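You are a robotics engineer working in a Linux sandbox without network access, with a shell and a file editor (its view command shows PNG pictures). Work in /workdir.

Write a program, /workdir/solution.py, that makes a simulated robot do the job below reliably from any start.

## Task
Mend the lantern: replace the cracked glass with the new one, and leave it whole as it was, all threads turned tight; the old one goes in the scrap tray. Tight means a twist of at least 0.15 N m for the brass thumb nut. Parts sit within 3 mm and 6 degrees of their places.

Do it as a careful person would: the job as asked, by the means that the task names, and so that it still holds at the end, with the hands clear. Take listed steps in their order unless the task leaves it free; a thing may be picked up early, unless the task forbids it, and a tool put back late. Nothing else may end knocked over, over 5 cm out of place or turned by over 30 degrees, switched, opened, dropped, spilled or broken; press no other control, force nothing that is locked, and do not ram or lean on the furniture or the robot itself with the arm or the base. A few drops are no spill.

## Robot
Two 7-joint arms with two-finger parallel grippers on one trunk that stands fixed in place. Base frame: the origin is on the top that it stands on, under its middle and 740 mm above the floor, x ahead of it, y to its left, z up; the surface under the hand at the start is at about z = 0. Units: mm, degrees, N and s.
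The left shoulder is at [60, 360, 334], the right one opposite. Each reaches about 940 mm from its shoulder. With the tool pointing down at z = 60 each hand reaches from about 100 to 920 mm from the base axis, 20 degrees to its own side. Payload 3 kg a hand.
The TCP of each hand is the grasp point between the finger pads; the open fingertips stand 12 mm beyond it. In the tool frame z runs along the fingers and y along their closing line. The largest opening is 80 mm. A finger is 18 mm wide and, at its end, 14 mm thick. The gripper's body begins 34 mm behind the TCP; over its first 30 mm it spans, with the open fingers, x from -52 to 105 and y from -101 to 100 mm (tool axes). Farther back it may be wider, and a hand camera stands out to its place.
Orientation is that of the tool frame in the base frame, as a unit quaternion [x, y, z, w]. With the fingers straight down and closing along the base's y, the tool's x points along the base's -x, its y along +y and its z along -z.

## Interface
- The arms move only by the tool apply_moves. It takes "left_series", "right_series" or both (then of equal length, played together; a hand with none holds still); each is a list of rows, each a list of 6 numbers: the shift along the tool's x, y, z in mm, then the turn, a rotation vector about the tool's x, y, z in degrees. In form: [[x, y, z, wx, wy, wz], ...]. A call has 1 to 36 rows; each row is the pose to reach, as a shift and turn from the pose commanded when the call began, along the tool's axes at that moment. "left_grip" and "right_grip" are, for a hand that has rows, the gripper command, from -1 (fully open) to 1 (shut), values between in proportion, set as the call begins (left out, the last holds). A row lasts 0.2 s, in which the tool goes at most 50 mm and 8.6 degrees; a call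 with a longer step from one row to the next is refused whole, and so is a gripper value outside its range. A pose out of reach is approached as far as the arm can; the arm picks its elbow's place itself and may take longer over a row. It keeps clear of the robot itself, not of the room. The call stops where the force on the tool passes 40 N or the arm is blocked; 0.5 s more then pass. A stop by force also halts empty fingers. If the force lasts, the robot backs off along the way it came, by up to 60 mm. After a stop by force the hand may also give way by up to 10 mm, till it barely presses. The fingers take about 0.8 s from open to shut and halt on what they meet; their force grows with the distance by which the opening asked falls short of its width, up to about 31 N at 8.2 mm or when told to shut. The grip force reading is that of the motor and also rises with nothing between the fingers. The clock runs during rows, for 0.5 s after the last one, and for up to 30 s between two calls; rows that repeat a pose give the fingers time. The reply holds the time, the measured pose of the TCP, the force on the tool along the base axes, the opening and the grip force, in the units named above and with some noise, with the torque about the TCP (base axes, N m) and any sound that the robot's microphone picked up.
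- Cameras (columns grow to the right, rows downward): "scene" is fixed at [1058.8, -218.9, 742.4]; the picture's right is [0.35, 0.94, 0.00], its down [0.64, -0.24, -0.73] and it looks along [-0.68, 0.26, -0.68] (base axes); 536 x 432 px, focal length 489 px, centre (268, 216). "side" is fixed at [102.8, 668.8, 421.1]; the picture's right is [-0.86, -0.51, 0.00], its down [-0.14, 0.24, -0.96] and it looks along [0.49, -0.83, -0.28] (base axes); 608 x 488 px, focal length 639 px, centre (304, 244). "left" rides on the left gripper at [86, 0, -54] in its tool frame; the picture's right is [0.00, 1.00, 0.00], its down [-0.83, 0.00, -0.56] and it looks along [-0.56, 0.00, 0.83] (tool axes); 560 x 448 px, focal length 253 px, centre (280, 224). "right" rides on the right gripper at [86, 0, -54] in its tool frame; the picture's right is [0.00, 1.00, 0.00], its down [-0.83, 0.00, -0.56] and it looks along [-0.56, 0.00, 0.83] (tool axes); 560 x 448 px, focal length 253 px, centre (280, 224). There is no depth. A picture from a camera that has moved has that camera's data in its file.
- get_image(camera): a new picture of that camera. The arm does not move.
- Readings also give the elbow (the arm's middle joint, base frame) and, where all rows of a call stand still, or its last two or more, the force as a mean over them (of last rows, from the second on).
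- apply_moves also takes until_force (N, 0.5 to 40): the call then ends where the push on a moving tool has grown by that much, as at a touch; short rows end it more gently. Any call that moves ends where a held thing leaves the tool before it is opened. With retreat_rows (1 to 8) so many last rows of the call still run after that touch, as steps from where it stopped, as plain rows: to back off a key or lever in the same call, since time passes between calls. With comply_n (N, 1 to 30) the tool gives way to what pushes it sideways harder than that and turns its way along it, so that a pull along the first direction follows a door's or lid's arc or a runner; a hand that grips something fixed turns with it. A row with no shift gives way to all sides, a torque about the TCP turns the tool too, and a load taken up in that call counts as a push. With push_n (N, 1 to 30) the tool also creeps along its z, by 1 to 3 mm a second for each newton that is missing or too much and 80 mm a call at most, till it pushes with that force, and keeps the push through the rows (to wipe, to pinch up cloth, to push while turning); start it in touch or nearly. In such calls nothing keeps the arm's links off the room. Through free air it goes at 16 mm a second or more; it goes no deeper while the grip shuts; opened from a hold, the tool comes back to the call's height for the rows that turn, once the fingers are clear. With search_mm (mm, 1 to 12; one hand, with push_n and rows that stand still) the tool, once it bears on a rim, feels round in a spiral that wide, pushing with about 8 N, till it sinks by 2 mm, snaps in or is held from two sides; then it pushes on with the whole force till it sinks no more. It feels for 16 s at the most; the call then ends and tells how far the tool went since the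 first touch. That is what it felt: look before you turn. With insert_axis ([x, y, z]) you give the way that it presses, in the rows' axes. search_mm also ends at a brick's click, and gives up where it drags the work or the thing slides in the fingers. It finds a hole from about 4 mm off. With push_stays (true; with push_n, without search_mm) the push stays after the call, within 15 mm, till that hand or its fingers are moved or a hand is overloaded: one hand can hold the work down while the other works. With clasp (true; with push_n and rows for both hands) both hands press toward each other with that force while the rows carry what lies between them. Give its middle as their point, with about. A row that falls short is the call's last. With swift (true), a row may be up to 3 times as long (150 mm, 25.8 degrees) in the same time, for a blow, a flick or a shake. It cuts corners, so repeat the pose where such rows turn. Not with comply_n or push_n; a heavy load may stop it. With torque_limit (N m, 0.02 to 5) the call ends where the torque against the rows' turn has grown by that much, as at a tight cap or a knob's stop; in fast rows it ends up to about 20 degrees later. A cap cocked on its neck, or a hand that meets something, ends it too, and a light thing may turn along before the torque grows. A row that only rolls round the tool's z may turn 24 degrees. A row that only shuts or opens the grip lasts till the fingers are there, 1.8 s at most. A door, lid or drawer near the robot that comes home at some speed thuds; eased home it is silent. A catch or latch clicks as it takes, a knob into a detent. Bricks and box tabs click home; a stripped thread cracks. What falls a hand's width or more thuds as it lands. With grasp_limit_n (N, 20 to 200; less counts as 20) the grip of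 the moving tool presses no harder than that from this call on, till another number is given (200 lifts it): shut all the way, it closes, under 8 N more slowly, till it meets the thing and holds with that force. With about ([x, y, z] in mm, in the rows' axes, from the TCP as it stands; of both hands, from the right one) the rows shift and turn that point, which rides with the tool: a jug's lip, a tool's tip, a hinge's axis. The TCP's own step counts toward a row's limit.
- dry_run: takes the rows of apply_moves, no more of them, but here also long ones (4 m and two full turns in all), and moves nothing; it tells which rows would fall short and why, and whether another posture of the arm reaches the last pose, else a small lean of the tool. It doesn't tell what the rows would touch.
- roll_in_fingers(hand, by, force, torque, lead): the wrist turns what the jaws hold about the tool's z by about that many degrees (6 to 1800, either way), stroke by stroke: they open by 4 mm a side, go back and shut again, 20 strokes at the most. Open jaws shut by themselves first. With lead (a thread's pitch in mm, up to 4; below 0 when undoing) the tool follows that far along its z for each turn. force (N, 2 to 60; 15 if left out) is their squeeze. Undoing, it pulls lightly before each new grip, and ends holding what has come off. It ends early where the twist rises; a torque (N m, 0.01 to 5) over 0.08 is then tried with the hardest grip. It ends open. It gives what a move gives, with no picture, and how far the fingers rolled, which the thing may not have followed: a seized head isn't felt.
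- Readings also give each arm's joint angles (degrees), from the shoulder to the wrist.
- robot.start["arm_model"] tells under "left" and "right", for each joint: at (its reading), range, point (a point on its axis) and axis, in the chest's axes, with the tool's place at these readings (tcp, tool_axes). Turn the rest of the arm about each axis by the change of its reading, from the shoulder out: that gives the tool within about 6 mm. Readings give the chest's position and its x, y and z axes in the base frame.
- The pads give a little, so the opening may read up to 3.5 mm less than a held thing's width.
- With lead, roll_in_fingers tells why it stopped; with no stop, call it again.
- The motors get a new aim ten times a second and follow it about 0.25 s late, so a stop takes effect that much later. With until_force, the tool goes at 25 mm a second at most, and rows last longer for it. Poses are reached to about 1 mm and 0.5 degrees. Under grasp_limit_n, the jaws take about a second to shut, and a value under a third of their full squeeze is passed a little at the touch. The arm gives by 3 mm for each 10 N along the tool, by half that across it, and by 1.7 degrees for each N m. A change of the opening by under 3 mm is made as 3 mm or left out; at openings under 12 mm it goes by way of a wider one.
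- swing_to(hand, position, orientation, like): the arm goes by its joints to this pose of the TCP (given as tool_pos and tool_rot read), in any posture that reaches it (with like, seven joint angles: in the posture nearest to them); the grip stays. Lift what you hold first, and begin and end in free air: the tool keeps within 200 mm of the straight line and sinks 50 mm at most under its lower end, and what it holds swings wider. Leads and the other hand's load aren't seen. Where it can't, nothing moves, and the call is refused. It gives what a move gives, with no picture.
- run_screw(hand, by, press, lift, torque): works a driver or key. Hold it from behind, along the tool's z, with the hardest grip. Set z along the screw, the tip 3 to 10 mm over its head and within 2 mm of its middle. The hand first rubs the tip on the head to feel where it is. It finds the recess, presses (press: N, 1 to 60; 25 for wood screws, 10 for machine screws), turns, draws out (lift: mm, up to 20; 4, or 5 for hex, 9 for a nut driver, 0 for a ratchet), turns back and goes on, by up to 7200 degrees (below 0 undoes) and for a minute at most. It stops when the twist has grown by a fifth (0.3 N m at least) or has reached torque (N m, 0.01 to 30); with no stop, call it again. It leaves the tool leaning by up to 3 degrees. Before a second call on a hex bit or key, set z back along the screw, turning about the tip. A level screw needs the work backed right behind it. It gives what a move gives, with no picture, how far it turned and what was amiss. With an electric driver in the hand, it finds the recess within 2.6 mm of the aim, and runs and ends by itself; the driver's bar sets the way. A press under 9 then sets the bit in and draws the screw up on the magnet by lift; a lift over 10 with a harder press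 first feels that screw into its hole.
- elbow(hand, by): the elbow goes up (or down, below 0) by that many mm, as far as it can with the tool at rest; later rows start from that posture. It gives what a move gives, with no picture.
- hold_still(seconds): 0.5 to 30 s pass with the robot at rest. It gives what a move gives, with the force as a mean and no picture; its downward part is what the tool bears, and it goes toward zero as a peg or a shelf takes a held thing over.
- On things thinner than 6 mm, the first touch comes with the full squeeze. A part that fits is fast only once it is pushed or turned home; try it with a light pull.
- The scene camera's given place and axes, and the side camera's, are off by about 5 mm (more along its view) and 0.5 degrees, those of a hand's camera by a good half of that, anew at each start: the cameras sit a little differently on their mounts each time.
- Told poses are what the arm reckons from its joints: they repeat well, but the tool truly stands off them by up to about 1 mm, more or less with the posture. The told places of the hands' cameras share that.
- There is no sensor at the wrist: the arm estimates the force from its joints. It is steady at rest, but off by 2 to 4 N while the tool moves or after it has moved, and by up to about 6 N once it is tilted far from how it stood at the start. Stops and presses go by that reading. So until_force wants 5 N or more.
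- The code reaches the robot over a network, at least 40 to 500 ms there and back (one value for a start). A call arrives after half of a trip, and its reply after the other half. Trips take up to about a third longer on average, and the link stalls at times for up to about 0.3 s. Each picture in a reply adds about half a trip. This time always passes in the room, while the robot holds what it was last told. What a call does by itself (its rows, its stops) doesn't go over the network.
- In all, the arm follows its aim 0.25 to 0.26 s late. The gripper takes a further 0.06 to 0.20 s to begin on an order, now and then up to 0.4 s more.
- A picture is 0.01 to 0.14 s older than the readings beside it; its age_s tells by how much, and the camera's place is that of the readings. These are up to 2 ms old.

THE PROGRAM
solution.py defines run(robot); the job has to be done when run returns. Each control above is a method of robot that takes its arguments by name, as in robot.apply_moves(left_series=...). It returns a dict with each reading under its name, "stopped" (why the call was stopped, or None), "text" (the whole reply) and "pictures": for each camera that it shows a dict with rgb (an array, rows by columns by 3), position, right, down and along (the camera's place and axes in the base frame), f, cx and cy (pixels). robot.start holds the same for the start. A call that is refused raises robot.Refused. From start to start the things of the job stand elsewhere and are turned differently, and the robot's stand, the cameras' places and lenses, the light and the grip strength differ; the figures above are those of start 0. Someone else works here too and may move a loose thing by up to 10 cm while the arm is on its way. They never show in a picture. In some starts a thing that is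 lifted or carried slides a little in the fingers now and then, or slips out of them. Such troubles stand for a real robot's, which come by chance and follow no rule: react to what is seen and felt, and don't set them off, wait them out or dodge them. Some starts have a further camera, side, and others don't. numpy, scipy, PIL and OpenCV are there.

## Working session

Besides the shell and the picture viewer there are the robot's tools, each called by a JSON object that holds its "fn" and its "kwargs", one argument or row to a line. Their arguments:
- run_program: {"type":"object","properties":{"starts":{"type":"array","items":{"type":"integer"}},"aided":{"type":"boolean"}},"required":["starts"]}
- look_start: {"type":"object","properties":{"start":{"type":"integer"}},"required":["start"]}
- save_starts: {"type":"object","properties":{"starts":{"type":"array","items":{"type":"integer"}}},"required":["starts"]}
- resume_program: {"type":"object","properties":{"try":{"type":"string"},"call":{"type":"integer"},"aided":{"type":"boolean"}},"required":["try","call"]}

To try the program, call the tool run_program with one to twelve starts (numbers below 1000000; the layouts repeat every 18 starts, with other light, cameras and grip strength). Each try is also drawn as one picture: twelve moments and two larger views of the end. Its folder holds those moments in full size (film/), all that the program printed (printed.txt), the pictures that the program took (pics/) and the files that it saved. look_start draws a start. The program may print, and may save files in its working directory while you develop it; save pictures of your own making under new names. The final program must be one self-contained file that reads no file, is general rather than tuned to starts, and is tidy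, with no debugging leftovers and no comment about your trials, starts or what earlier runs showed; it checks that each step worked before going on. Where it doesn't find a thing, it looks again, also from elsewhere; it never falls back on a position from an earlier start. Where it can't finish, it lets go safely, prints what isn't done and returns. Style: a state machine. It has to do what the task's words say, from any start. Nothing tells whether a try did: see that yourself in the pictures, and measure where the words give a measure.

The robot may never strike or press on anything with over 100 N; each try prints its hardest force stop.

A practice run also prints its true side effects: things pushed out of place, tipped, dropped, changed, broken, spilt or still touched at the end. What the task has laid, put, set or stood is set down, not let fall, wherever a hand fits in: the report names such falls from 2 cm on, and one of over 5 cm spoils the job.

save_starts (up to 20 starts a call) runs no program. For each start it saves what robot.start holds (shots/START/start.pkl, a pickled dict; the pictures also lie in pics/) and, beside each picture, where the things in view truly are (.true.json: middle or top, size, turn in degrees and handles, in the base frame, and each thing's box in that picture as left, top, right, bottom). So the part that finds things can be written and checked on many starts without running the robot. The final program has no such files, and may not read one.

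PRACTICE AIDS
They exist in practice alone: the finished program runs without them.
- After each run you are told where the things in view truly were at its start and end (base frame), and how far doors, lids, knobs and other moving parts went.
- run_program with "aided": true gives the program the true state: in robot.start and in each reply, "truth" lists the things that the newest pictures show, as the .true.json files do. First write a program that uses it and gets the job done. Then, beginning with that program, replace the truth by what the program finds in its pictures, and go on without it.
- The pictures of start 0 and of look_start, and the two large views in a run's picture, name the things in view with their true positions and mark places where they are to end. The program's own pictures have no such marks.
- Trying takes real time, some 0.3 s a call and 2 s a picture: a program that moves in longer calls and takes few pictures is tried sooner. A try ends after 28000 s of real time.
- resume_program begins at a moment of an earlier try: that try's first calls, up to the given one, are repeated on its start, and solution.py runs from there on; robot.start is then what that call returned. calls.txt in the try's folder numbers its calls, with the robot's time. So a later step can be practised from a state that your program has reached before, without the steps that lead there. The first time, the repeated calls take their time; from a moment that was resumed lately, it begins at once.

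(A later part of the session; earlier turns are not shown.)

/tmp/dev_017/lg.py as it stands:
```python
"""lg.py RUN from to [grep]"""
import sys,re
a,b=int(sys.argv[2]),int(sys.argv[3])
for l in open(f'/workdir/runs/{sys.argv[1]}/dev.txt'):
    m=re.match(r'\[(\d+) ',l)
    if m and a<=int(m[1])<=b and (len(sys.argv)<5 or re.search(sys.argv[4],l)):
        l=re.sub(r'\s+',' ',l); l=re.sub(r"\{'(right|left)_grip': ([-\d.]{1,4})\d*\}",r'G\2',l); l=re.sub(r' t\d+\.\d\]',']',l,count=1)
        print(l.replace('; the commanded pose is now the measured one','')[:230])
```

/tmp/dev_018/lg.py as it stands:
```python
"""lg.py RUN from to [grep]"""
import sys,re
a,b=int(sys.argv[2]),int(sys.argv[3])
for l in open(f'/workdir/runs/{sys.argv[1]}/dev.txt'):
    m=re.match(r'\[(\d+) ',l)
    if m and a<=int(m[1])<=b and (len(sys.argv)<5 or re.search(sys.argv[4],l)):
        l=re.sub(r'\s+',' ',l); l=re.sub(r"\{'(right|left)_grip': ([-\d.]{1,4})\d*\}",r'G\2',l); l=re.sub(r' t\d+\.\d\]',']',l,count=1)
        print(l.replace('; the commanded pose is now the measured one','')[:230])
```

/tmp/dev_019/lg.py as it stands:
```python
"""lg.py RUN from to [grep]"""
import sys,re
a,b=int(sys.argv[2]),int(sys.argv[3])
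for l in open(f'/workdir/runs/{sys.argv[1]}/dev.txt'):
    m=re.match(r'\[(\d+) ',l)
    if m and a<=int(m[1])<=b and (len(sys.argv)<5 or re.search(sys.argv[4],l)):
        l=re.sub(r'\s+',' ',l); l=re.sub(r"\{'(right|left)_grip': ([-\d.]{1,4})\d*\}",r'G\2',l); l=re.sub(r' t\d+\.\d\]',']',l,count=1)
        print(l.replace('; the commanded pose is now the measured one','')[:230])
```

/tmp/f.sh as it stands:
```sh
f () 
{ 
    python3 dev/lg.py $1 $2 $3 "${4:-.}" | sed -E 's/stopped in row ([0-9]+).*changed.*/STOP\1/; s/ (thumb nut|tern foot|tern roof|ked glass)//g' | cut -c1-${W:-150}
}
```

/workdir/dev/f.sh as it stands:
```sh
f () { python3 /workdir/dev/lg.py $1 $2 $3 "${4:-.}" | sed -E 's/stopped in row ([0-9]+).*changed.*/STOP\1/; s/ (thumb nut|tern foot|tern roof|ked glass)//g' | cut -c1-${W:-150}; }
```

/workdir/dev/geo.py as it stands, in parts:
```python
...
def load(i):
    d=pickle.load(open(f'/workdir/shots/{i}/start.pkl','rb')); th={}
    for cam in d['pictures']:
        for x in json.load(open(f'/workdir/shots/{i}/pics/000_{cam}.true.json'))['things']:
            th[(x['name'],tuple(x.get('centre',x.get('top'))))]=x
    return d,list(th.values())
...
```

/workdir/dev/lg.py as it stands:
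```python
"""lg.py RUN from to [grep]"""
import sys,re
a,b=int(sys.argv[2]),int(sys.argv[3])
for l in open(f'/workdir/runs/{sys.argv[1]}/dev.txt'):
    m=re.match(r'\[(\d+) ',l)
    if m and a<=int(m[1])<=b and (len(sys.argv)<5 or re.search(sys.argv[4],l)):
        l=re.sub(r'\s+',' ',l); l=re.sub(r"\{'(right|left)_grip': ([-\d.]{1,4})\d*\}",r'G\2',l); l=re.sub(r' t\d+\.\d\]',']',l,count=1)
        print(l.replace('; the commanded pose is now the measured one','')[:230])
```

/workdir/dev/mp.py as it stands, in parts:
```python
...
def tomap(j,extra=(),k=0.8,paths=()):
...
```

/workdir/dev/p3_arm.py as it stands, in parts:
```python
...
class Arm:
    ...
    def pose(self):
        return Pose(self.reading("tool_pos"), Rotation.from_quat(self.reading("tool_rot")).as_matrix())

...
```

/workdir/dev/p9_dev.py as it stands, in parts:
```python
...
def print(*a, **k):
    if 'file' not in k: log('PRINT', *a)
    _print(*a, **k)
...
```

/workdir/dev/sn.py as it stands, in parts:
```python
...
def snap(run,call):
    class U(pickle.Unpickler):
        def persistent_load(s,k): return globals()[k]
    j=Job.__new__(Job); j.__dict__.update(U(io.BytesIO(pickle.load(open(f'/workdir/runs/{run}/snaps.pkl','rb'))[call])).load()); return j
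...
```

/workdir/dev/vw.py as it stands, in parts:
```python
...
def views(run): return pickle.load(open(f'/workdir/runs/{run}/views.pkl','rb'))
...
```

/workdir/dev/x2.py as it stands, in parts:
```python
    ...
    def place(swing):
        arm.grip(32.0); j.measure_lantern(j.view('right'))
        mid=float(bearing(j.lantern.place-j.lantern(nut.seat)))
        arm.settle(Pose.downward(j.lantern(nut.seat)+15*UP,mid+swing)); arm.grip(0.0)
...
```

```bash
cd /workdir; . dev/f.sh; W=190 f 026_start97 492 640 | grep -v " dry r" | head -60; echo; W=190 f 026_start115 500 720 | grep -v " dry r" | head -120
```

```text
[492] fit GLASS [72] [329.9 507.4 4. ] y-18.8 t0.0 d[0. 0.2 0. ] s0.61 ok glass [23.0, 198.0, 55.0] y-44.0 t0 | [329.0, 507.0, 59.0] y-108.0 t0 
[492] STATE PICK_UP new glass dry 87 real 762 cpu 15 
[493] l 7 [329.2 508.2 380.3] y-18.8 tilt0.5 F[-1.4, 0.1, -0.6] Tz-0.01 w75.0 g0.0 
[494] l 0 [194.8 944.8 499.7] y76.9 tilt0.1 F[0.8, -1.4, 0.9] Tz-0.13 w75.0 g0.0 
[498] r 36 G-1.0 [ 21.7 198.7 172.4] y33.7 tilt0.3 F[-0.3, 1.2, -0.2] Tz0.15 w80.0 g0.0 
[499] r 1 G-1.0 [ 22.6 198.2 172.4] y33.7 tilt0.3 F[-0.2, 1.4, 0.0] Tz0.15 w80.0 g0.1 
[500] fit GLASS [73] [ 21.7 197.7 0. ] y0.0 t0.0 d[-0.7 0.3 0. ] s0.71 ok glass [23.0, 198.0, 55.0] y-44.0 t0 | [329.0, 507.0, 59.0] y-108.0 t0 
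[501] r 2 [ 22. 197.4 172.2] y33.7 tilt0.3 F[-0.4, 1.3, 0.5] Tz0.15 w80.0 g0.1 
[502] r 2 [ 21.3 197.8 171.3] y34.2 tilt0.5 F[-0.1, 0.8, 0.2] Tz0.23 w80.0 g0.1 
[503] r 2 [ 21.2 197.7 172.3] y33.7 tilt0.3 F[0.5, -0.2, -0.1] Tz0.13 w80.0 g0.0 
[504] r 16 {'until_force': 7.0} [ 21.7 197.4 96.8] y33.7 tilt0.2 F[0.3, 0.2, -0.4] Tz0.18 w80.0 g0.1 
[505] fit GLASS [74] [ 21.8 197.7 0. ] y0.0 t0.0 d[0.1 0.1 0. ] s0.70 ok glass [23.0, 198.0, 55.0] y-44.0 t0 | [329.0, 507.0, 59.0] y-108.0 t0 
[506] r 2 [ 21.8 197.4 96.9] y33.7 tilt0.3 F[0.4, 0.1, -0.6] Tz0.18 w80.0 g0.1 
[507] r 2 [ 22. 198.4 98. ] y34.2 tilt0.2 F[0.8, -0.4, -0.4] Tz0.15 w80.0 g0.1 
[508] r 2 [ 21.6 197.3 96.7] y33.7 tilt0.2 F[1.1, -0.2, -0.2] Tz0.15 w80.0 g0.1 
[509] r 1 G1.0 [ 21.7 197.2 96.7] y33.7 tilt0.3 F[1.2, -0.5, -0.1] Tz0.17 w54.6 g33.9 
[510] r 5 {'until_force': 12.0} [ 20.9 197.6 112.3] y33.7 tilt0.4 F[1.1, -0.3, -3.6] Tz0.08 w54.6 g33.7 
[511] fit GLASS [75] [ 20.5 198. 16.7] y33.7 t0.1 d[-0.6 0. 1.1] s0.87 ok glass [22.0, 199.0, 71.0] y-44.0 t0 | [329.0, 507.0, 59.0] y-108.0 t0 
[511] STATE SEAT_GLASS new glass dry 90 real 784 cpu 15 
[602] r 36 [ 37.6 -42.3 238.7] y33.8 tilt0.2 F[0.3, 0.4, -1.0] Tz0.08 w54.6 g34.3 
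[603] l 2 [194.7 944.8 499.7] y76.9 tilt0.1 F[0.5, -1.2, 1.0] Tz0.02 w75.0 g0.1 
[604] l 0 [548.9 254.5 700.1] y-12.3 tilt0.3 F[0.9, -0.4, 0.4] Tz0.01 w75.0 g0.0 
[614] r 36 [229. 240.9 253.2] y20.4 tilt0.0 F[-0.2, -1.4, -3.3] Tz0.18 w54.6 g33.4 
[615] r 17 [245.7 319. 188.3] y23.1 tilt0.4 F[0.4, 0.4, -2.7] Tz0.18 w54.6 g33.6 
[616] fit GLASS [76] [245. 319.5 92. ] y23.1 t0.4 d[ 0.1 -0.2 -0.7] s0.76 ok glass [247.0, 320.0, 147.0] y-54.0 t0 | [329.0, 507.0, 59.0] y-108.0 t0 
[616] fit LANTERN [76] [245.2 320.4 0. ] y45.1 t0.0 d[-0.1 0. 0. ] s0.76 ok [246.0, 320.0, 71.0] y-135.0 t0 
[617] r 2 [245. 319.6 190.1] y23.0 tilt0.3 F[0.5, -0.7, -2.4] Tz0.15 w54.6 g33.9 
[618] r 2 [245.2 320.4 190.5] y23.0 tilt0.3 F[0.5, -1.3, -2.3] Tz0.11 w54.6 g33.4 
[619] r 2 [245. 319.3 190.2] y23.0 tilt0.3 F[0.6, -1.0, -1.9] Tz0.1 w54.6 g34.6 
[620] r 23 {'until_force': 7.0} [245.5 319.4 122. ] y23.0 tilt0.3 F[-0.1, -0.3, -1.4] Tz0.38 w54.6 g34.0 
[621] r 11 {'until_force': 6.0} [245.3 319.9 114.7] y23.0 tilt0.3 F[0.7, -0.2, -1.1] Tz0.36 w54.6 g34.0 STOP11
[622] fit GLASS [77] [244.5 320.6 18.7] y23.0 t0.1 d[-0.3 0.1 0.3] s0.66 ok glass [247.0, 320.0, 73.0] y-54.0 t0 | [329.0, 507.0, 59.0] y-108.0 t0 
[623] r 1 G-0.8 [245.5 319.9 114.7] y23.0 tilt0.3 F[1.0, -0.2, -1.5] Tz0.37 w74.7 g0.0 
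[624] r 8 [245.1 320. 187.6] y23.0 tilt0.3 F[1.3, 0.2, -1.6] Tz0.13 w74.7 g0.1 
[624] STATE PICK_UP roof dry 189 real 930 cpu 19 
[626] r 36 G-0.5 [ 411.1 -112. 113.1] y-228.3 tilt0.3 F[0.7, -0.3, 0.7] Tz0.14 w59.5 g0.0 
[627] fit ROOF [78] [ 411.7 -110.6 0. ] y42.0 t0.0 d[-0.1 0.5 0. ] s1.00 ok [413.0, -111.0, 33.0] y-138.0 t0 
[628] r 2 [ 411.7 -110.5 113.1] y-227.9 tilt0.3 F[0.4, 0.2, 1.0] Tz0.26 w59.5 g0.0 
[629] r 16 {'until_force': 7.0} [ 412. -110.3 38.1] y-227.9 tilt0.3 F[-0.3, 0.2, 0.6] Tz0.22 w59.5 g0.1 
[630] fit ROOF [79] [ 411.7 -110.5 0. ] y41.9 t0.0 d[-0.1 0.1 0. ] s0.98 ok [413.0, -111.0, 33.0] y-138.0 t0 
[631] r 2 [ 411.6 -110.3 38.3] y-228.2 tilt0.2 F[0.0, 0.0, -0.1] Tz0.22 w59.5 g0.2 
[632] r 1 G1.0 [ 411.6 -110.3 38.3] y-228.2 tilt0.3 F[0.7, 0.1, -0.2] Tz0.23 w27.6 g34.3 
[633] r 5 {'until_force': 12.0} [ 411. -110.4 54.2] y-228.2 tilt0.2 F[0.0, 0.1, -4.4] Tz0.13 w27.6 g34.1 
[634] fit ROOF [80] [ 411.2 -110.9 16.6] y41.9 t0.2 d[ 0.2 -0.3 0.7] s1.00 ok [412.0, -111.0, 48.0] y-138.0 t0 
[634] STATE SEAT_ROOF roof dry 190 real 944 cpu 20 
[636] r 36 [384.2 105.4 321. ] y-226.8 tilt0.5 F[-0.4, -0.1, -3.0] Tz0.13 w27.6 g33.7 
[637] r 36 [245. 320.9 203.6] y-225.0 tilt0.7 F[1.5, -1.4, -3.7] Tz0.29 w27.6 g34.0 

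[500] l 8 [349.8 507.3 174.4] y-139.9 tilt0.3 F[0.6, -1.5, 0.0] Tz-0.04 w75.0 g0.1 
[501] fit GLASS [75] [348.9 506.9 4. ] y-139.9 t0.0 d[-0.3 0.1 0. ] s0.78 ok glass [23.0, 198.0, 55.0] y-44.0 t0 | [349.0, 507.0, 59.0] y-51.0 t0 
[501] STATE PICK_UP new glass dry 91 real 679 cpu 16 
[502] l 7 [349.7 506.2 379.6] y-139.9 tilt0.3 F[0.3, -1.1, 1.1] Tz0.23 w75.0 g0.0 
[503] l 0 [197.8 943.6 500.5] y76.8 tilt0.3 F[-0.8, -1.8, 1.7] Tz0.27 w75.0 g0.0 
[505] r 34 G-1.0 [ 19.9 197.5 171.9] y34.2 tilt0.3 F[-0.9, -0.1, 0.2] Tz0.11 w80.0 g0.1 
[506] fit GLASS [76] [ 22.1 197.8 0. ] y0.0 t0.0 d[ 0.3 -0.7 0. ] s0.72 ok glass [23.0, 198.0, 55.0] y-44.0 t0 | [349.0, 507.0, 59.0] y-51.0 t0 
[507] r 2 [ 23.2 198.1 172. ] y33.7 tilt0.3 F[-0.8, -0.2, 0.2] Tz0.06 w80.0 g0.1 
[508] r 2 [ 21.6 197.6 171.9] y33.7 tilt0.3 F[-0.2, 0.3, 0.5] Tz0.06 w80.0 g0.0 
[509] r 2 [ 21.8 197.6 171.9] y34.2 tilt0.5 F[-0.2, 1.5, -0.1] Tz0.08 w80.0 g0.1 
[510] r 16 {'until_force': 7.0} [ 21.7 197.7 97. ] y34.2 tilt0.5 F[0.0, 0.8, 0.4] Tz0.06 w80.0 g0.1 
[511] fit GLASS [77] [ 22.5 198. 0. ] y0.0 t0.0 d[0.5 0.3 0. ] s0.65 ok glass [23.0, 198.0, 55.0] y-44.0 t0 | [349.0, 507.0, 59.0] y-51.0 t0 
[512] r 2 [ 22.9 198.1 97.1] y33.7 tilt0.2 F[-0.7, 0.5, 0.6] Tz0.09 w80.0 g0.1 
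[513] r 2 [ 22.9 198. 97.1] y34.2 tilt0.4 F[-0.3, 0.9, -0.7] Tz0.04 w80.0 g0.1 
[514] r 2 [ 21.7 197.7 97.2] y33.7 tilt0.5 F[0.0, 0.6, -0.9] Tz0.1 w80.0 g0.2 
[515] r 1 G1.0 [ 21.8 197.7 97.1] y33.7 tilt0.5 F[0.1, 0.5, -0.8] Tz0.1 w54.6 g44.4 
[516] r 5 {'until_force': 12.0} [ 21.7 198. 112.9] y33.7 tilt0.5 F[-1.3, 0.5, -5.0] Tz-0.19 w54.6 g44.4 
[517] fit GLASS [78] [ 21.4 198. 16.6] y33.7 t0.3 d[-1. -0.3 0.8] s0.85 ok glass [23.0, 198.0, 71.0] y-44.0 t0 | [349.0, 507.0, 59.0] y-51.0 t0 
[517] STATE SEAT_GLASS new glass dry 92 real 698 cpu 17 
[614] l 2 [198. 943.5 500.4] y76.8 tilt0.3 F[0.0, -2.0, 0.1] Tz0.18 w75.0 g0.0 
[615] REFUSED swing_to it found no way there; nothing moved 
[615] PRINT SEAT_GLASS: swing_to was refused: it found no way there; nothing moved 
[616] r 3 {'until_force': 15.0} [ 22.2 198. 122.9] y33.7 tilt0.5 F[-0.9, 0.4, -4.7] Tz-0.07 w54.6 g44.1 
[617] l 2 {'until_force': 15.0} [197.8 943.6 509.9] y76.8 tilt0.3 F[1.3, -1.5, 0.2] Tz-0.11 w75.0 g0.1 
[617] STATE SEAT_GLASS new glass dry 188 real 773 cpu 20 
[628] r 36 [ 38.1 -41.5 240.6] y33.6 tilt0.5 F[-1.0, 0.9, -1.4] Tz-0.01 w54.6 g44.0 
[629] l 2 [197.7 943.6 509.8] y76.8 tilt0.3 F[0.6, -1.6, 0.8] Tz0.02 w75.0 g0.0 
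[630] l 0 [546.5 245.3 700.4] y-13.2 tilt0.2 F[0.7, -1.6, 0.8] Tz0.19 w75.0 g0.0 
[634] r 36 [231.4 247.2 256.2] y56.3 tilt0.2 F[-0.9, -1.4, -3.1] Tz-0.01 w54.6 g43.8 
[635] r 16 [246. 316.5 190.7] y66.3 tilt0.0 F[-0.1, 0.1, -2.5] Tz-0.04 w54.6 g44.0 
[636] fit GLASS [79] [246.2 316.4 94.6] y66.3 t0.2 d[-0.2 -0.5 0.3] s0.88 ok glass [247.0, 317.0, 149.0] y-11.0 t0 | [349.0, 507.0, 59.0] y-51.0 t0 
[636] fit LANTERN [79] [245.3 316.7 0. ] y44.8 t0.0 d[-0.8 -0. 0. ] s0.88 ok [247.0, 317.0, 71.0] y-135.0 t0 
[637] r 2 [245.1 316.8 190.7] y66.3 tilt0.0 F[0.8, 0.4, -3.3] Tz-0.05 w54.6 g43.7 
[638] r 2 [245.7 316.6 189.9] y66.9 tilt0.5 F[0.0, 1.1, -3.1] Tz0.01 w54.6 g44.1 
[639] r 23 {'until_force': 7.0} [245.7 317.1 122.5] y66.9 tilt0.5 F[-0.7, 1.6, -1.2] Tz0.07 w54.6 g44.0 
[640] r 12 {'until_force': 6.0} [245.6 316.8 116.6] y66.9 tilt0.5 F[-0.8, 1.1, -0.3] Tz-0.01 w54.6 g43.9 ["right hand out of reach, approached as far as the arm can: row 8 (row 8: the arm wo
[641] fit GLASS [80] [245.2 316.7 20.6] y66.9 t0.3 d[ 0.2 -0.4 0. ] s0.70 ok glass [247.0, 317.0, 75.0] y-10.0 t0 | [349.0, 507.0, 59.0] y-51.0 t0 
[642] r 1 G-0.8 [245.6 316.8 116.7] y66.9 tilt0.5 F[-0.8, 1.2, 1.0] Tz-0.01 w74.6 g0.1 
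[643] r 8 [245.5 317. 189.6] y66.9 tilt0.5 F[-1.7, 0.7, -1.5] Tz0.03 w74.6 g0.1 
[643] STATE PICK_UP roof dry 201 real 823 cpu 21 
[645] r 36 G-0.5 [ 403.9 -113.8 120.7] y72.6 tilt0.2 F[-1.5, -0.4, -0.3] Tz0.04 w59.6 g0.0 
[645] PRINT PICK_UP: the right arm did not get there: out of reach 
[646] r 1 G-0.7 [ 403.9 -113.9 120.7] y72.6 tilt0.2 F[-1.7, -0.3, -0.3] Tz0.04 w69.6 g0.0 
[647] r 3 {'until_force': 15.0} [ 404.1 -113.2 130.5] y72.6 tilt0.2 F[-1.0, -0.7, -1.8] Tz-0.05 w69.6 g0.1 
[647] STATE PICK_UP roof dry 202 real 830 cpu 21 
[649] r 6 G-0.5 [ 401.2 -114.5 112.4] y72.6 tilt0.3 F[-1.9, 0.3, -0.2] Tz0.06 w59.6 g0.0 
[650] fit ROOF [81] [ 400.8 -114.1 0. ] y-17.7 t0.0 d[-0.4 0.6 0. ] s1.00 ok [401.0, -115.0, 33.0] y163.0 t0 
[651] r 2 [ 400.9 -114.4 113.1] y72.6 tilt0.3 F[-1.1, 0.2, -0.9] Tz0.06 w59.6 g0.1 
[652] r 16 {'until_force': 7.0} [ 400.8 -114.3 38.1] y72.6 tilt0.3 F[-0.4, 1.1, 1.5] Tz0.01 w59.6 g0.0 
[653] fit ROOF [82] [ 400.8 -114.1 0. ] y-17.6 t0.0 d[ 0. -0. 0.] s0.97 ok [401.0, -115.0, 33.0] y163.0 t0 
[654] r 2 [ 400.8 -114.1 38. ] y72.2 tilt0.3 F[-1.5, 0.5, 0.3] Tz0.06 w59.6 g0.0 
[655] r 1 G1.0 [ 400.8 -114.2 38. ] y72.2 tilt0.3 F[-1.9, 0.1, 0.9] Tz0.04 w27.5 g44.0 
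[656] r 5 {'until_force': 12.0} [ 400.8 -114.6 53.5] y72.2 tilt0.4 F[-0.8, -1.2, -3.6] Tz0.05 w27.5 g44.5 
[657] fit ROOF [83] [ 400.8 -114.7 16. ] y-17.6 t0.4 d[-0. -0.1 0.5] s1.00 ok [401.0, -115.0, 48.0] y163.0 t0 
[657] STATE SEAT_ROOF roof dry 203 real 840 cpu 21 
[659] r 36 [389.4 72.3 319.1] y-261.0 tilt0.4 F[-0.4, -0.3, -3.4] Tz-0.02 w27.4 g44.1 
[660] r 36 [256.9 307.3 193.8] y-227.5 tilt0.5 F[0.8, 0.6, -2.9] Tz0.03 w27.4 g43.6 
[661] r 3 [246.4 318.1 199.4] y-225.6 tilt0.5 F[-0.1, 1.9, -2.7] Tz0.03 w27.4 g43.9 
[675] fit ROOF [84] [246.9 317.7 159.5] y47.4 t0.3 d[ 0.5 -0.2 -2.4] s0.85 ok [248.0, 318.0, 192.0] y-132.0 t0 
[676] r 2 [245.1 317.2 190.4] y-228.2 tilt0.5 F[0.1, -0.4, -2.6] Tz0.02 w27.4 g44.0 
[677] r 2 [245. 316.9 189.8] y-228.1 tilt0.1 F[-0.9, -0.6, -2.2] Tz0.02 w27.4 g43.9 
[678] r 5 {'until_force': 7.0} [245.5 316.8 175.8] y-228.1 tilt0.1 F[-0.2, 0.8, -2.5] Tz0.03 w27.4 g44.4 
[679] r 11 {'until_force': 6.0} [245.4 317.2 168.7] y-228.1 tilt0.1 F[-0.4, 0.9, -2.6] Tz-0.01 w27.4 g43.6 STOP10
[680] fit ROOF [85] [245.5 316.8 128.4] y44.9 t0.2 d[-0.3 -0.4 -0.4] s0.75 ok [246.0, 317.0, 161.0] y-135.0 t0 
[681] r 1 G-0.1 [245.4 317.3 168.7] y-228.1 tilt0.1 F[-0.6, 1.0, -0.9] Tz-0.01 w47.3 g0.1 
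[682] r 9 [244.9 316.7 255.6] y-228.1 tilt0.1 F[0.1, -0.8, -2.4] Tz-0.08 w47.3 g0.1 
[682] STATE PICK_UP nut dry 217 real 871 cpu 22 
[684] r 19 G-0.1 [189.8 -55.2 89.7] y66.8 tilt0.1 F[-0.7, -0.1, -0.6] Tz0.06 w44.3 g0.1 
[685] fit NUT [86] [189.9 -53.5 0. ] y-113.4 t0.0 d[-0.7 0.9 0. ] s0.96 ok [190.0, -54.0, 6.0] y-90.0 t0 | [187.0, 186.0, 6.0] y18.0 t0 
[686] r 2 [189.7 -53. 89.4] y66.9 tilt0.1 F[-0.5, 0.0, -1.3] Tz-0.06 w44.3 g0.0 
[687] r 2 [190.2 -53.3 90.6] y66.7 tilt0.1 F[-0.4, 0.3, -1.9] Tz-0.09 w44.3 g0.1 
[688] r 2 [190.1 -53.2 90.7] y66.9 tilt0.1 F[-0.4, 0.4, -1.9] Tz-0.09 w44.3 g0.0 
[689] r 16 {'until_force': 7.0} [189.6 -53.4 15.2] y66.9 tilt0.2 F[0.9, 1.3, 0.3] Tz-0.01 w44.3 g0.1 
[690] fit NUT [87] [195.2 -55.1 0. ] y-113.4 t0.0 d[ 5.2 -1.6 0. ] s0.00 BAD [278.0, -24.0, 6.0] y-97.0 t0 | [187.0, 186.0, 6.0] y18.0 t0 
[690] guesses nut [87] [] [278.0, -24.0, 6.0] y-97.0 t0 | [187.0, 186.0, 6.0] y18.0 t0 
[690] PRINT PICK_UP: the nut does not stand where it should 
[691] r 1 G-0.3 [189.8 -53.4 15. ] y66.9 tilt0.2 F[0.8, 1.2, 0.1] Tz-0.04 w54.2 g0.0 
[692] r 2 {'until_force': 15.0} [189.8 -53.4 25.2] y66.8 tilt0.2 F[0.3, 0.0, -1.0] Tz-0.11 w54.2 g0.1 
[692] STATE SEARCH nut dry 218 real 881 cpu 22 
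[694] r 20 G-1.0 [235.5 53.7 450.3] y66.9 tilt0.1 F[-0.6, 0.1, -1.7] Tz0.04 w80.0 g0.1 
[697] r 13 G-1.0 [ 77.5 89.3 449.9] y-13.2 tilt0.1 F[-0.4, -1.9, -0.2] Tz0.08 w80.0 g0.1 
[700] r 23 G-1.0 [370.5 -35.7 449.4] y-213.1 tilt0.2 F[-0.9, -0.2, -0.4] Tz0.03 w80.0 g0.1 
[701] guesses nut [88, 89, 90] ['[274.7 -22.9 10.7] t25 s0.88'] [278.0, -24.0, 6.0] y-97.0 t0 | [187.0, 186.0, 6.0] y18.0 t0 
[703] r 19 G-1.0 [ 298.3 -105.7 193.1] y-257.7 tilt0.2 F[0.0, 0.3, 0.8] Tz-0.05 w80.0 g0.1 
[706] r 9 G-1.0 [247.2 -66.1 192.8] y57.6 tilt0.1 F[-0.1, -1.8, -0.6] Tz0.01 w80.0 g0.0 
[709] r 12 G-1.0 [186.8 -3.1 192.7] y-12.3 tilt0.3 F[-0.3, 0.6, -1.4] Tz-0.06 w80.0 g0.0 
[710] guesses nut [91, 92, 93] ['[277.3 -24. 9. ] t15 s0.98'] [278.0, -24.0, 6.0] y-97.0 t0 | [187.0, 186.0, 6.0] y18.0 t0 
[710] guesses nut [91, 92, 93] ['[278.3 -23.9 6. ] t0 s0.96'] [278.0, -24.0, 6.0] y-97.0 t0 | [187.0, 186.0, 6.0] y18.0 t0 
[710] fit NUT [91, 92, 93] [277.2 -24.4 0.2] y0.0 t0.0 d[ 2.5 -1.5 -4.5] s0.94 ok [278.0, -24.0, 6.0] y-97.0 t0 | [187.0, 186.0, 6.0] y18.0 t0 
[710] fit NUT [91, 92, 93] [277.1 -24.4 0.2] y0.0 t0.0 d[-0.1 -0.3 -2.8] s0.94 ok [278.0, -24.0, 6.0] y-97.0 t0 | [187.0, 186.0, 6.0] y18.0 t0 
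[710] fit NUT [91, 92, 93] [277.2 -24.4 0.2] y0.0 t0.0 d[-1.1 -0.4 0.2] s0.94 ok [278.0, -24.0, 6.0] y-97.0 t0 | [187.0, 186.0, 6.0] y18.0 t0 
[710] PRINT noted nut TABLE [277.2 -24.4 6. ] tilt 0 axis 0 [278.0, -24.0, 6.0] y-97.0 t0 | [187.0, 186.0, 6.0] y18.0 t0 
[710] STATE PICK_UP nut dry 224 real 900 cpu 24 
[710] PRINT PICK_UP: the right arm finds no way 
[711] r 3 {'until_force': 15.0} [187. -3.2 203.6] y-12.7 tilt0.2 F[-1.3, 0.3, -2.3] Tz0.01 w80.0 g0.1 
[711] STATE PICK_UP nut dry 224 real 904 cpu 26 
[711] PRINT PICK_UP: the left arm finds no way 
[712] r 3 {'until_force': 15.0} [187. -3. 213.5] y-12.7 tilt0.2 F[-0.2, 0.8, -2.4] Tz0.0 w80.0 g0.0 
[712] STATE PICK_UP nut dry 224 real 908 cpu 28 
[712] PRINT PICK_UP: the right arm finds no way 
[713] r 3 {'until_force': 15.0} [186.8 -3.4 222.8] y-12.7 tilt0.2 F[0.3, 0.3, -1.8] Tz-0.11 w80.0 g0.0 
[713] STATE PICK_UP nut dry 224 real 912 cpu 30 
[713] PRINT PICK_UP: the right arm finds no way 
[714] r 3 {'until_force': 15.0} [186.8 -3.8 233.3] y-12.7 tilt0.2 F[0.8, 0.9, -1.0] Tz-0.02 w80.0 g0.0 
[714] STATE PICK_UP nut dry 224 real 916 cpu 32 
[714] PRINT PICK_UP: the left arm finds no way 
[715] r 3 {'until_force': 15.0} [186.6 -3.8 242.9] y-12.7 tilt0.2 F[0.0, 1.4, -1.4] Tz-0.07 w80.0 g0.0 
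[715] STATE PICK_UP nut dry 224 real 921 cpu 34 
[715] PRINT PICK_UP: the right arm finds no way 
[716] r 3 {'until_force': 15.0} [186.8 -3.1 253.4] y-12.7 tilt0.2 F[0.5, 0.2, -1.7] Tz-0.17 w80.0 g0.0 
[716] STATE PICK_UP nut dry 224 real 925 cpu 36 
[717] r 21 {'until_force': 15.0} [186.8 -3.6 353.4] y-12.6 tilt0.2 F[-0.3, 0.2, -2.1] Tz-0.08 w80.0 g0.0 
[717] PRINT Not done: the nut is not tight; the nut is not tight. 
```

```bash
cd /workdir; cat dev/sn.py dev/mp.py dev/cov.py; ls -la runs/026_start115 runs/026_start66 runs/026_start69; cat runs/026_start115/printed.txt | head -30
```

```text
import sys; sys.path.insert(0,"/workdir/dev")
from vw import *
import io
def snap(run,call):
    class U(pickle.Unpickler):
        def persistent_load(s,k): return globals()[k]
    j=Job.__new__(Job); j.__dict__.update(U(io.BytesIO(pickle.load(open(f'/workdir/runs/{run}/snaps.pkl','rb'))[call])).load()); return j
class Stop(Exception): pass
def offline(j):
    """dry runs always succeed; the first move raises Stop(path)"""
    for a in j.arms:
        a.reaches=lambda poses:len(poses)
        def play(poses,*x,a=a,**k): raise Stop(a.side,poses)
        a.play=play; a.park=lambda p,a=a:setattr(a,'parked',p)
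"""top-down map of a snapshot"""
from sn import *
def tomap(j,extra=(),k=0.8,paths=()):
    im=np.full((800,1100,3),255,'u1')
    P=lambda p:(int(550-p[1]*k*0.9),int(650-p[0]*k*0.9)); s=k*0.9
    pl=np.c_[np.argwhere(j.table.wood)*5+j.table.corner][::3]
    for p in pl: cv2.circle(im,P(p),2,(240,225,190),-1)
    for b in j.blocks():
        pts=[b.pose([sx*b.half_x,sy*b.half_y,0])+b.radius*heading(a+b.pose.yaw) for (sx,sy,a0) in ((1,1,0),(-1,1,90),(-1,-1,180),(1,-1,270)) for a in a0+np.arange(0,91,15)]
        cv2.polylines(im,[np.array([P(p) for p in pts])],True,(0,0,0),1)
    for a in j.arms: cv2.circle(im,P(a.aim.place),5,(255,0,0),-1); cv2.line(im,P(a.shoulder),P(a.aim.place),(255,0,0),1); cv2.line(im,P(a.aim.place),P(a.aim([86,0,0])),(0,150,0),2)
    for p,c in extra: cv2.circle(im,P(p),2,c,-1)
    return im
"""coverage of grasps for a nut lying on or beside the lantern"""
from sn import *
import time
j=snap('023_start14',372); offline(j); nut=[n for n in j.nuts if n.where is Where.ASTRAY][0]; other=[n for n in j.nuts if n is not nut][0]
fresh=make_roof(); j.roof.discs=fresh.discs; nut.opening=make_nut(1).opening
arm=j.arms[0]; j.arms[1].parked=j.arms[1].aim; j.making_room=lambda a,p:iter([0])
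if "o" in sys.argv: other.where=Where.LANTERN
if "b" in sys.argv: j.leaflet=None; j.new.where=Where.LOST
def test(place,tilt=0):
    nut.pose=Pose.upright(place) if not tilt else Pose.tipped(place+NUT_R*UP,heading(tilt*1.0)).backed(NUT_H/2)
    try: j.go_for(arm,nut)
    except Stop as s: return '%3d'%round(np.degrees(np.arcsin((s.args[1][-1].axes[2,0]))))
    except Trouble: return '  .'
t=time.time()
print('      ',*['%3d'%a for a in range(0,360,20)])
for z,rs in ((131,(48,55,62,68)),(0,(85,95,110,130))):
    for r in rs:
        print('%3d%3d'%(z,r),*[test(j.lantern(r*heading(float(a)))+z*UP) if min(length(r*heading(float(a))-s*ROD_OFFSET*heading(0.)) for s in(1,-1))>16 or not z else '  x' for a in range(0,360,20)])
print('yaw',j.lantern.yaw,time.time()-t)
runs/026_start115:
total 64020
drwxr-xr-x  4 agent agent     4096 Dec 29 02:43 .
drwxr-xr-x 60 agent agent     4096 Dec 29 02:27 ..
-rw-r--r--  1 agent agent    15815 Jan  1  1970 calls.txt
-rw-r--r--  1 agent agent    79824 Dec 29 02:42 dev.txt
drwxr-xr-x  2 agent agent     4096 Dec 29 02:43 film
-rw-r--r--  1 agent agent  1550637 Jan  1  1970 film.png
drwxr-xr-x  2 agent agent    12288 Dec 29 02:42 pics
-rw-r--r--  1 agent agent      478 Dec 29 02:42 printed.txt
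-rw-r--r--  1 agent agent 30278045 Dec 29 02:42 snaps.pkl
-rw-r--r--  1 agent agent   107059 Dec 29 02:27 solution.py
-rw-r--r--  1 agent agent 33478363 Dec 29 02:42 views.pkl

runs/026_start66:
total 99024
drwxr-xr-x  4 agent agent     4096 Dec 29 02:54 .
drwxr-xr-x 60 agent agent     4096 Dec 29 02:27 ..
-rw-r--r--  1 agent agent    21134 Jan  1  1970 calls.txt
-rw-r--r--  1 agent agent   117959 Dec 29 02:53 dev.txt
drwxr-xr-x  2 agent agent     4096 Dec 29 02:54 film
-rw-r--r--  1 agent agent  1569684 Jan  1  1970 film.png
drwxr-xr-x  2 agent agent    12288 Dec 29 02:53 pics
-rw-r--r--  1 agent agent      415 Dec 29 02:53 printed.txt
-rw-r--r--  1 agent agent 37268668 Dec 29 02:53 snaps.pkl
-rw-r--r--  1 agent agent   107059 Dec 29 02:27 solution.py
-rw-r--r--  1 agent agent 62265853 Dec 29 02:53 views.pkl

runs/026_start69:
total 83620
drwxr-xr-x  4 agent agent     4096 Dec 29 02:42 .
drwxr-xr-x 60 agent agent     4096 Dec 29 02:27 ..
-rw-r--r--  1 agent agent    12990 Jan  1  1970 calls.txt
-rw-r--r--  1 agent agent    66572 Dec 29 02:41 dev.txt
drwxr-xr-x  2 agent agent     4096 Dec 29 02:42 film
-rw-r--r--  1 agent agent  1543197 Jan  1  1970 film.png
drwxr-xr-x  2 agent agent    12288 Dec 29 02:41 pics
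-rw-r--r--  1 agent agent      414 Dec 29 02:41 printed.txt
-rw-r--r--  1 agent agent 36102833 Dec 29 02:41 snaps.pkl
-rw-r--r--  1 agent agent   107059 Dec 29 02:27 solution.py
-rw-r--r--  1 agent agent 47743053 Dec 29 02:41 views.pkl
PUT_ASIDE: the nut left the fingers
SEAT_GLASS: swing_to was refused: it found no way there; nothing moved
PICK_UP: the right arm did not get there: out of reach
PICK_UP: the nut does not stand where it should
PICK_UP: the right arm finds no way
PICK_UP: the left arm finds no way
PICK_UP: the right arm finds no way
PICK_UP: the right arm finds no way
PICK_UP: the left arm finds no way
PICK_UP: the right arm finds no way
Not done: the nut is not tight; the nut is not tight.
```

```bash
cd /workdir; cat > /tmp/a.py <<'E'
import sys; sys.path.insert(0,'/workdir/dev')
from mp import *
ims=[]
for run,call in (('026_start115',710),('026_start66',877),('026_start69',438)):
    j=snap(run,call); ims.append(tomap(j)[100:800,150:950])
    print(run,[(p.name,p.where.name,None if p.pose is None else p.pose.place.round()) for p in j.parts], j.leaflet.place,j.leaflet.yaw)
cv2.imwrite('/workdir/v/m.png',np.hstack(ims[:2]))
E
python3 /tmp/a.py
```

```text
026_start115 [('nut', 'TABLE', array([277., -24.,   0.])), ('nut', 'TABLE', array([187., 186.,   0.])), ('roof', 'LANTERN', array([246., 317.,   0.])), ('cracked glass', 'TRAY', array([349., 507.,   4.])), ('new glass', 'LANTERN', array([245., 317.,   0.]))] [456.  159.5   0. ] -150.0
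026_start66 [('nut', 'LANTERN', array([340.,   0.,   0.])), ('nut', 'TABLE', array([ 507., -122.,    0.])), ('roof', 'LANTERN', array([383., -36.,   0.])), ('cracked glass', 'TRAY', array([601., -81.,   4.])), ('new glass', 'LANTERN', array([383., -36.,   0.]))] [ 226.5 -183.     0. ] -213.75
026_start69 [('nut', 'TABLE', array([ 659., -141.,    0.])), ('nut', 'TABLE', array([624., -59.,   0.])), ('roof', 'ASTRAY', array([480., -60.,  66.])), ('cracked glass', 'TRAY', array([ 618., -294.,    4.])), ('new glass', 'LANTERN', array([ 456., -106.,    0.]))] [ 383.5 -352.5    0. ] -233.75000000000003
```

View /workdir/v/m.png

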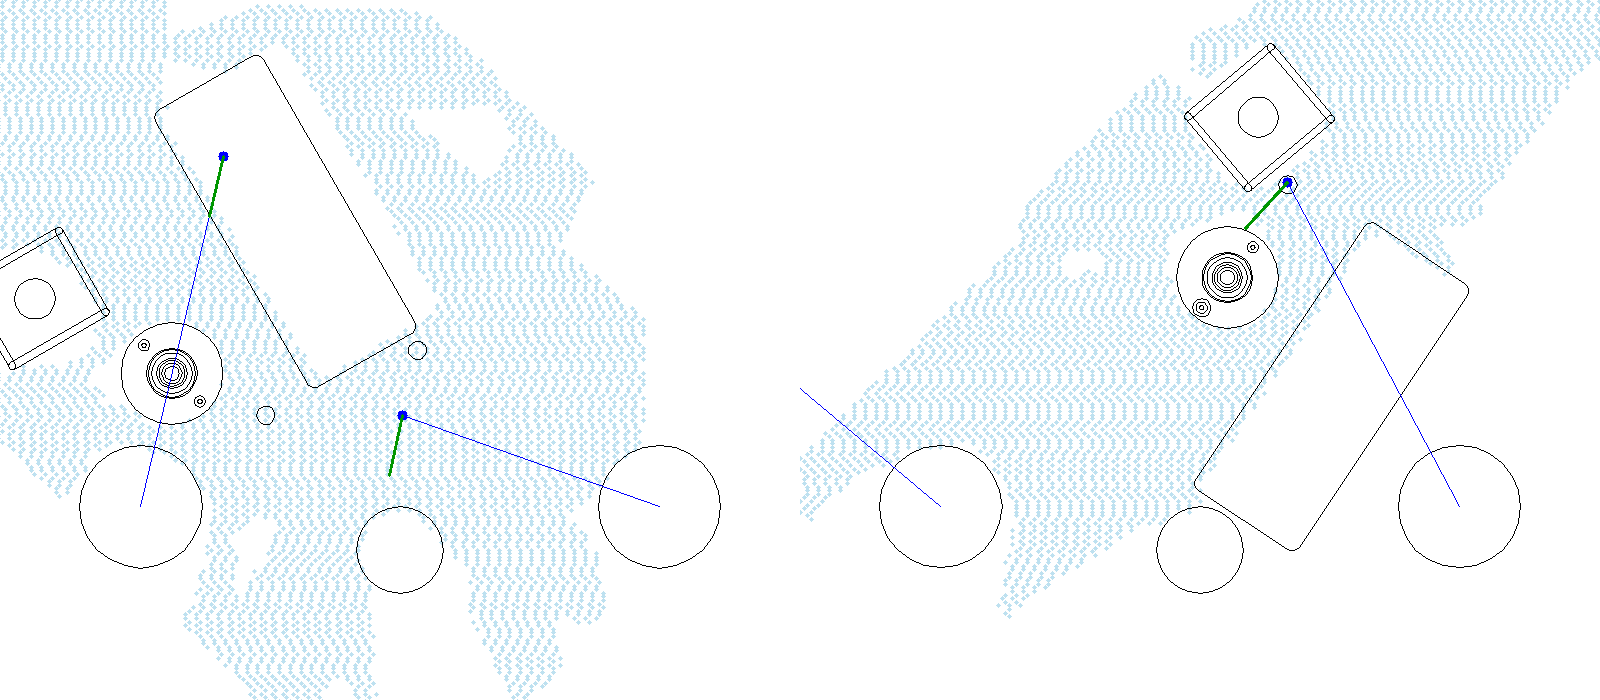

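View /workdir/runs/026_start115/film.png

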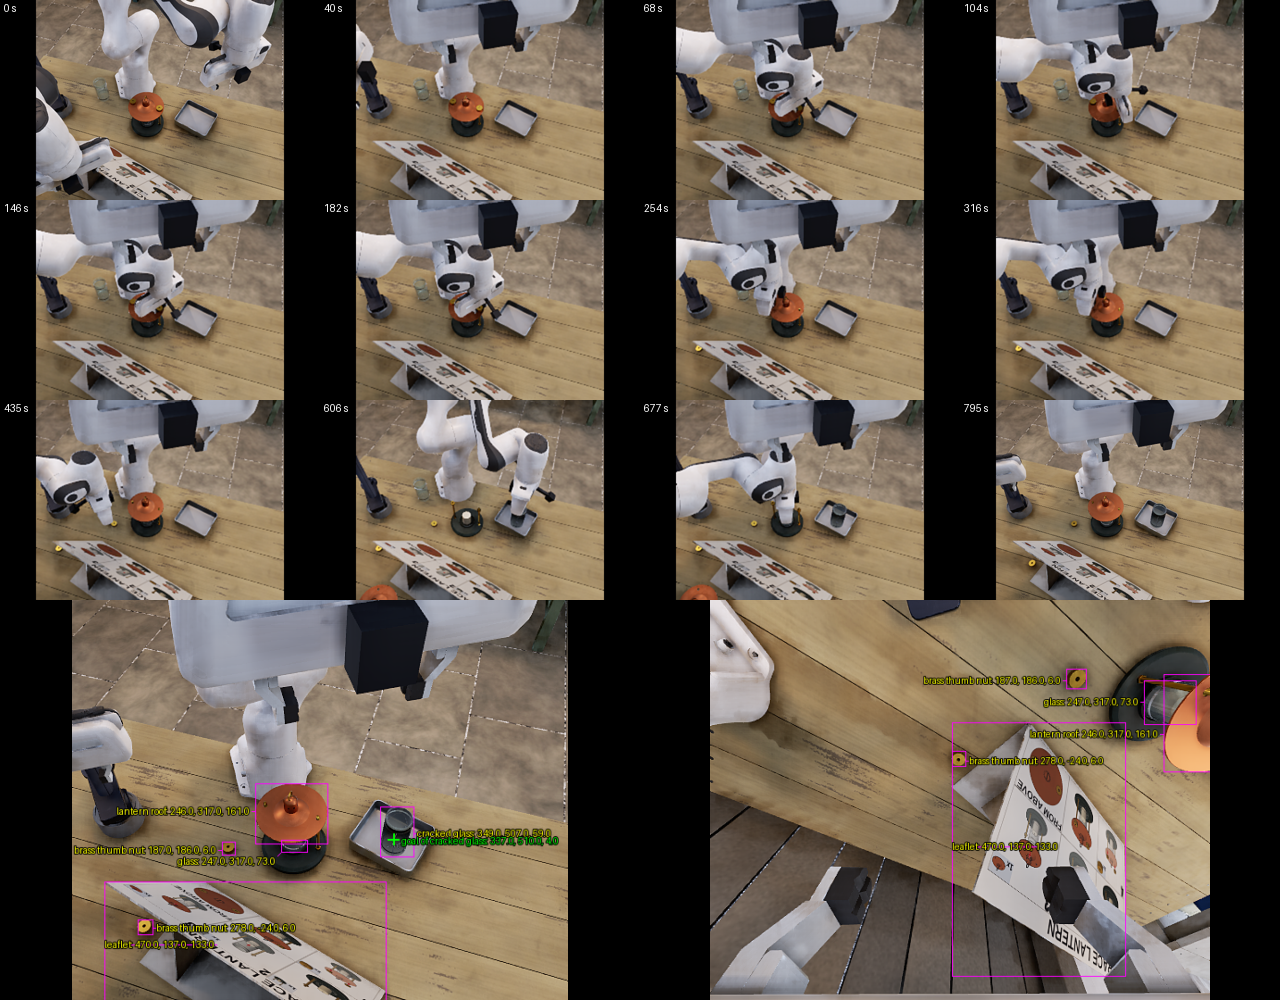

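```bash
cd /workdir; cat dev/vw.py; grep -n "def find_leaflet" -A32 dev/p2_find.py; cat > /tmp/a.py <<'E'
import sys; sys.path.insert(0,'/workdir/dev')
from vw import *
V=pickle.load(open('/workdir/runs/026_start115/views.pkl','rb'))
ims=[cv2.imdecode(V[i]['jpg'],1)[...,::-1] for i in (87,88,90,91,92,93)]
cv2.imwrite('/workdir/v/m.png',np.vstack([np.hstack(ims[:3]),np.hstack(ims[3:])]))
print([t for t in V[90]['truth'] if 'leaflet' in t['name']])
E
python3 /tmp/a.py
```

```text
import sys,pickle,glob; sys.path.insert(0,'/workdir/dev')
from mont import *
exec(''.join(open(f).read() for f in sorted(glob.glob('/workdir/dev/p[0-8]_*.py'))))
np.set_printoptions(precision=1,suppress=True,linewidth=200)
def views(run): return pickle.load(open(f'/workdir/runs/{run}/views.pkl','rb'))
def mkv(d):
    cam=Camera(); cam.mount=d['mount']; cam.wood=d['wood']; cam.calibrated=bool(np.any(d['mount']))
    a=d['told'][1]; pic=dict(rgb=cv2.imdecode(d['jpg'],1),right=a[:,0],down=a[:,1],along=a[:,2],position=d['told'][0],f=d['f'],cx=d['c'][0]+.5,cy=d['c'][1]+.5)
    v=View(pic,cam,d['limbs'],d['tool'] and Pose(*d['tool']),d['opening'],d.get('load',())); v.d=d; return v
def tr(d,name): return [x for x in d['truth'] or [] if x['name']==name]
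def draw(v,shape=None,pose=None,k=2,reach=2.0,box=None):
    im=cv2.resize((v.rgb*(0.6+0.4*v.map('open')[...,None])).astype('u1'),None,fx=k,fy=k,interpolation=cv2.INTER_CUBIC)
    if shape:
        e=find_edges(v,shape,pose,None,reach)
        if e:
            P=v.project(pose(e[0])); ok=e[3]&(abs(((P-e[1])*e[2]).sum(-1))<e[4])
            for p,q,o,f in zip(P,e[1],ok,e[3]):
                cv2.circle(im,tuple(((p+.5)*k).astype(int)),1,(0,255,0) if o else (255,0,0) if f else (0,0,255),-1)
    return im if box is None else im[box[1]*k:box[3]*k,box[0]*k:box[2]*k]
82:def find_leaflet(views, lantern, table):
83-    """The leaning sheet, by its white border and the table before it but not under it.  It faces along its own -y."""
84-    width, depth, height = LEAFLET_SIZE
85-
86-    def face(across, up):
87-        across, up = np.broadcast_arrays(across, up)
88-        return np.stack([across * width / 2, (up - 0.5) * depth, up * height], -1)
89-
90-    along, rising = np.linspace(-0.9, 0.9, 8), np.linspace(0.1, 0.9, 5)
91-    inside = np.r_[face(along, 0.05), face(-0.93, rising), face(0.93, rising), face(along[::2], 0.5)]
92-    before = face(along, 0.0) - [0, 14, 0]
93-    beside = np.r_[face(-1.08, rising), face(1.08, rising)]
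94-    under = rectangle(width / 2 - 12, depth / 2 - 12, 0, 8)
95-
96-    def score(places, yaw):
97-        spin = Pose.upright(np.zeros(3), yaw)
98-        fronts = [view for view in views if (view.eye().place - lantern.place) @ spin([0, -height, depth]) > 0]
99-        faces_lantern = (lantern.place - places) @ spin.axes[:, 1] < -depth / 2 - FOOT_R
100-        values = np.zeros(len(places))
101-        if fronts and faces_lantern.any():
102-            chosen = places[faces_lantern, None]
103-            white, seen = share(fronts, "is paper", chosen + spin(inside))
104-            values[faces_lantern] = ((white - 0.6 * share(fronts, "is paper", chosen + spin(beside))[0]).clip(0)
105-                                     * share(fronts, "is wood", chosen + spin(before))[0] * seen
106-                                     * (1 - table.bare(chosen + spin(under)).mean(-1)) ** 2)
107-        return values
108-    return best_place(score, lantern.place, 420.0, 12.0, np.arange(0.0, 360.0, 5.0))
109-
110-
111-# A loose part is found by a cylinder, its body.  score(view, middles, axes) tells how well guesses at the
112-# body's middle and axis fit a view, and how much of each is in sight.  tilts are those to try, 0 first.
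113-Body = namedtuple("Body", "radius height score tilts step")
114-
[{'name': 'leaflet', 'centre': [470.0, 137.0, 133.0], 'size': [420.0, 193.0, 265.0], 'yaw': -149.0, 'tilt': 0, 'foot_top_z': [0.0, 265.0]}]
```

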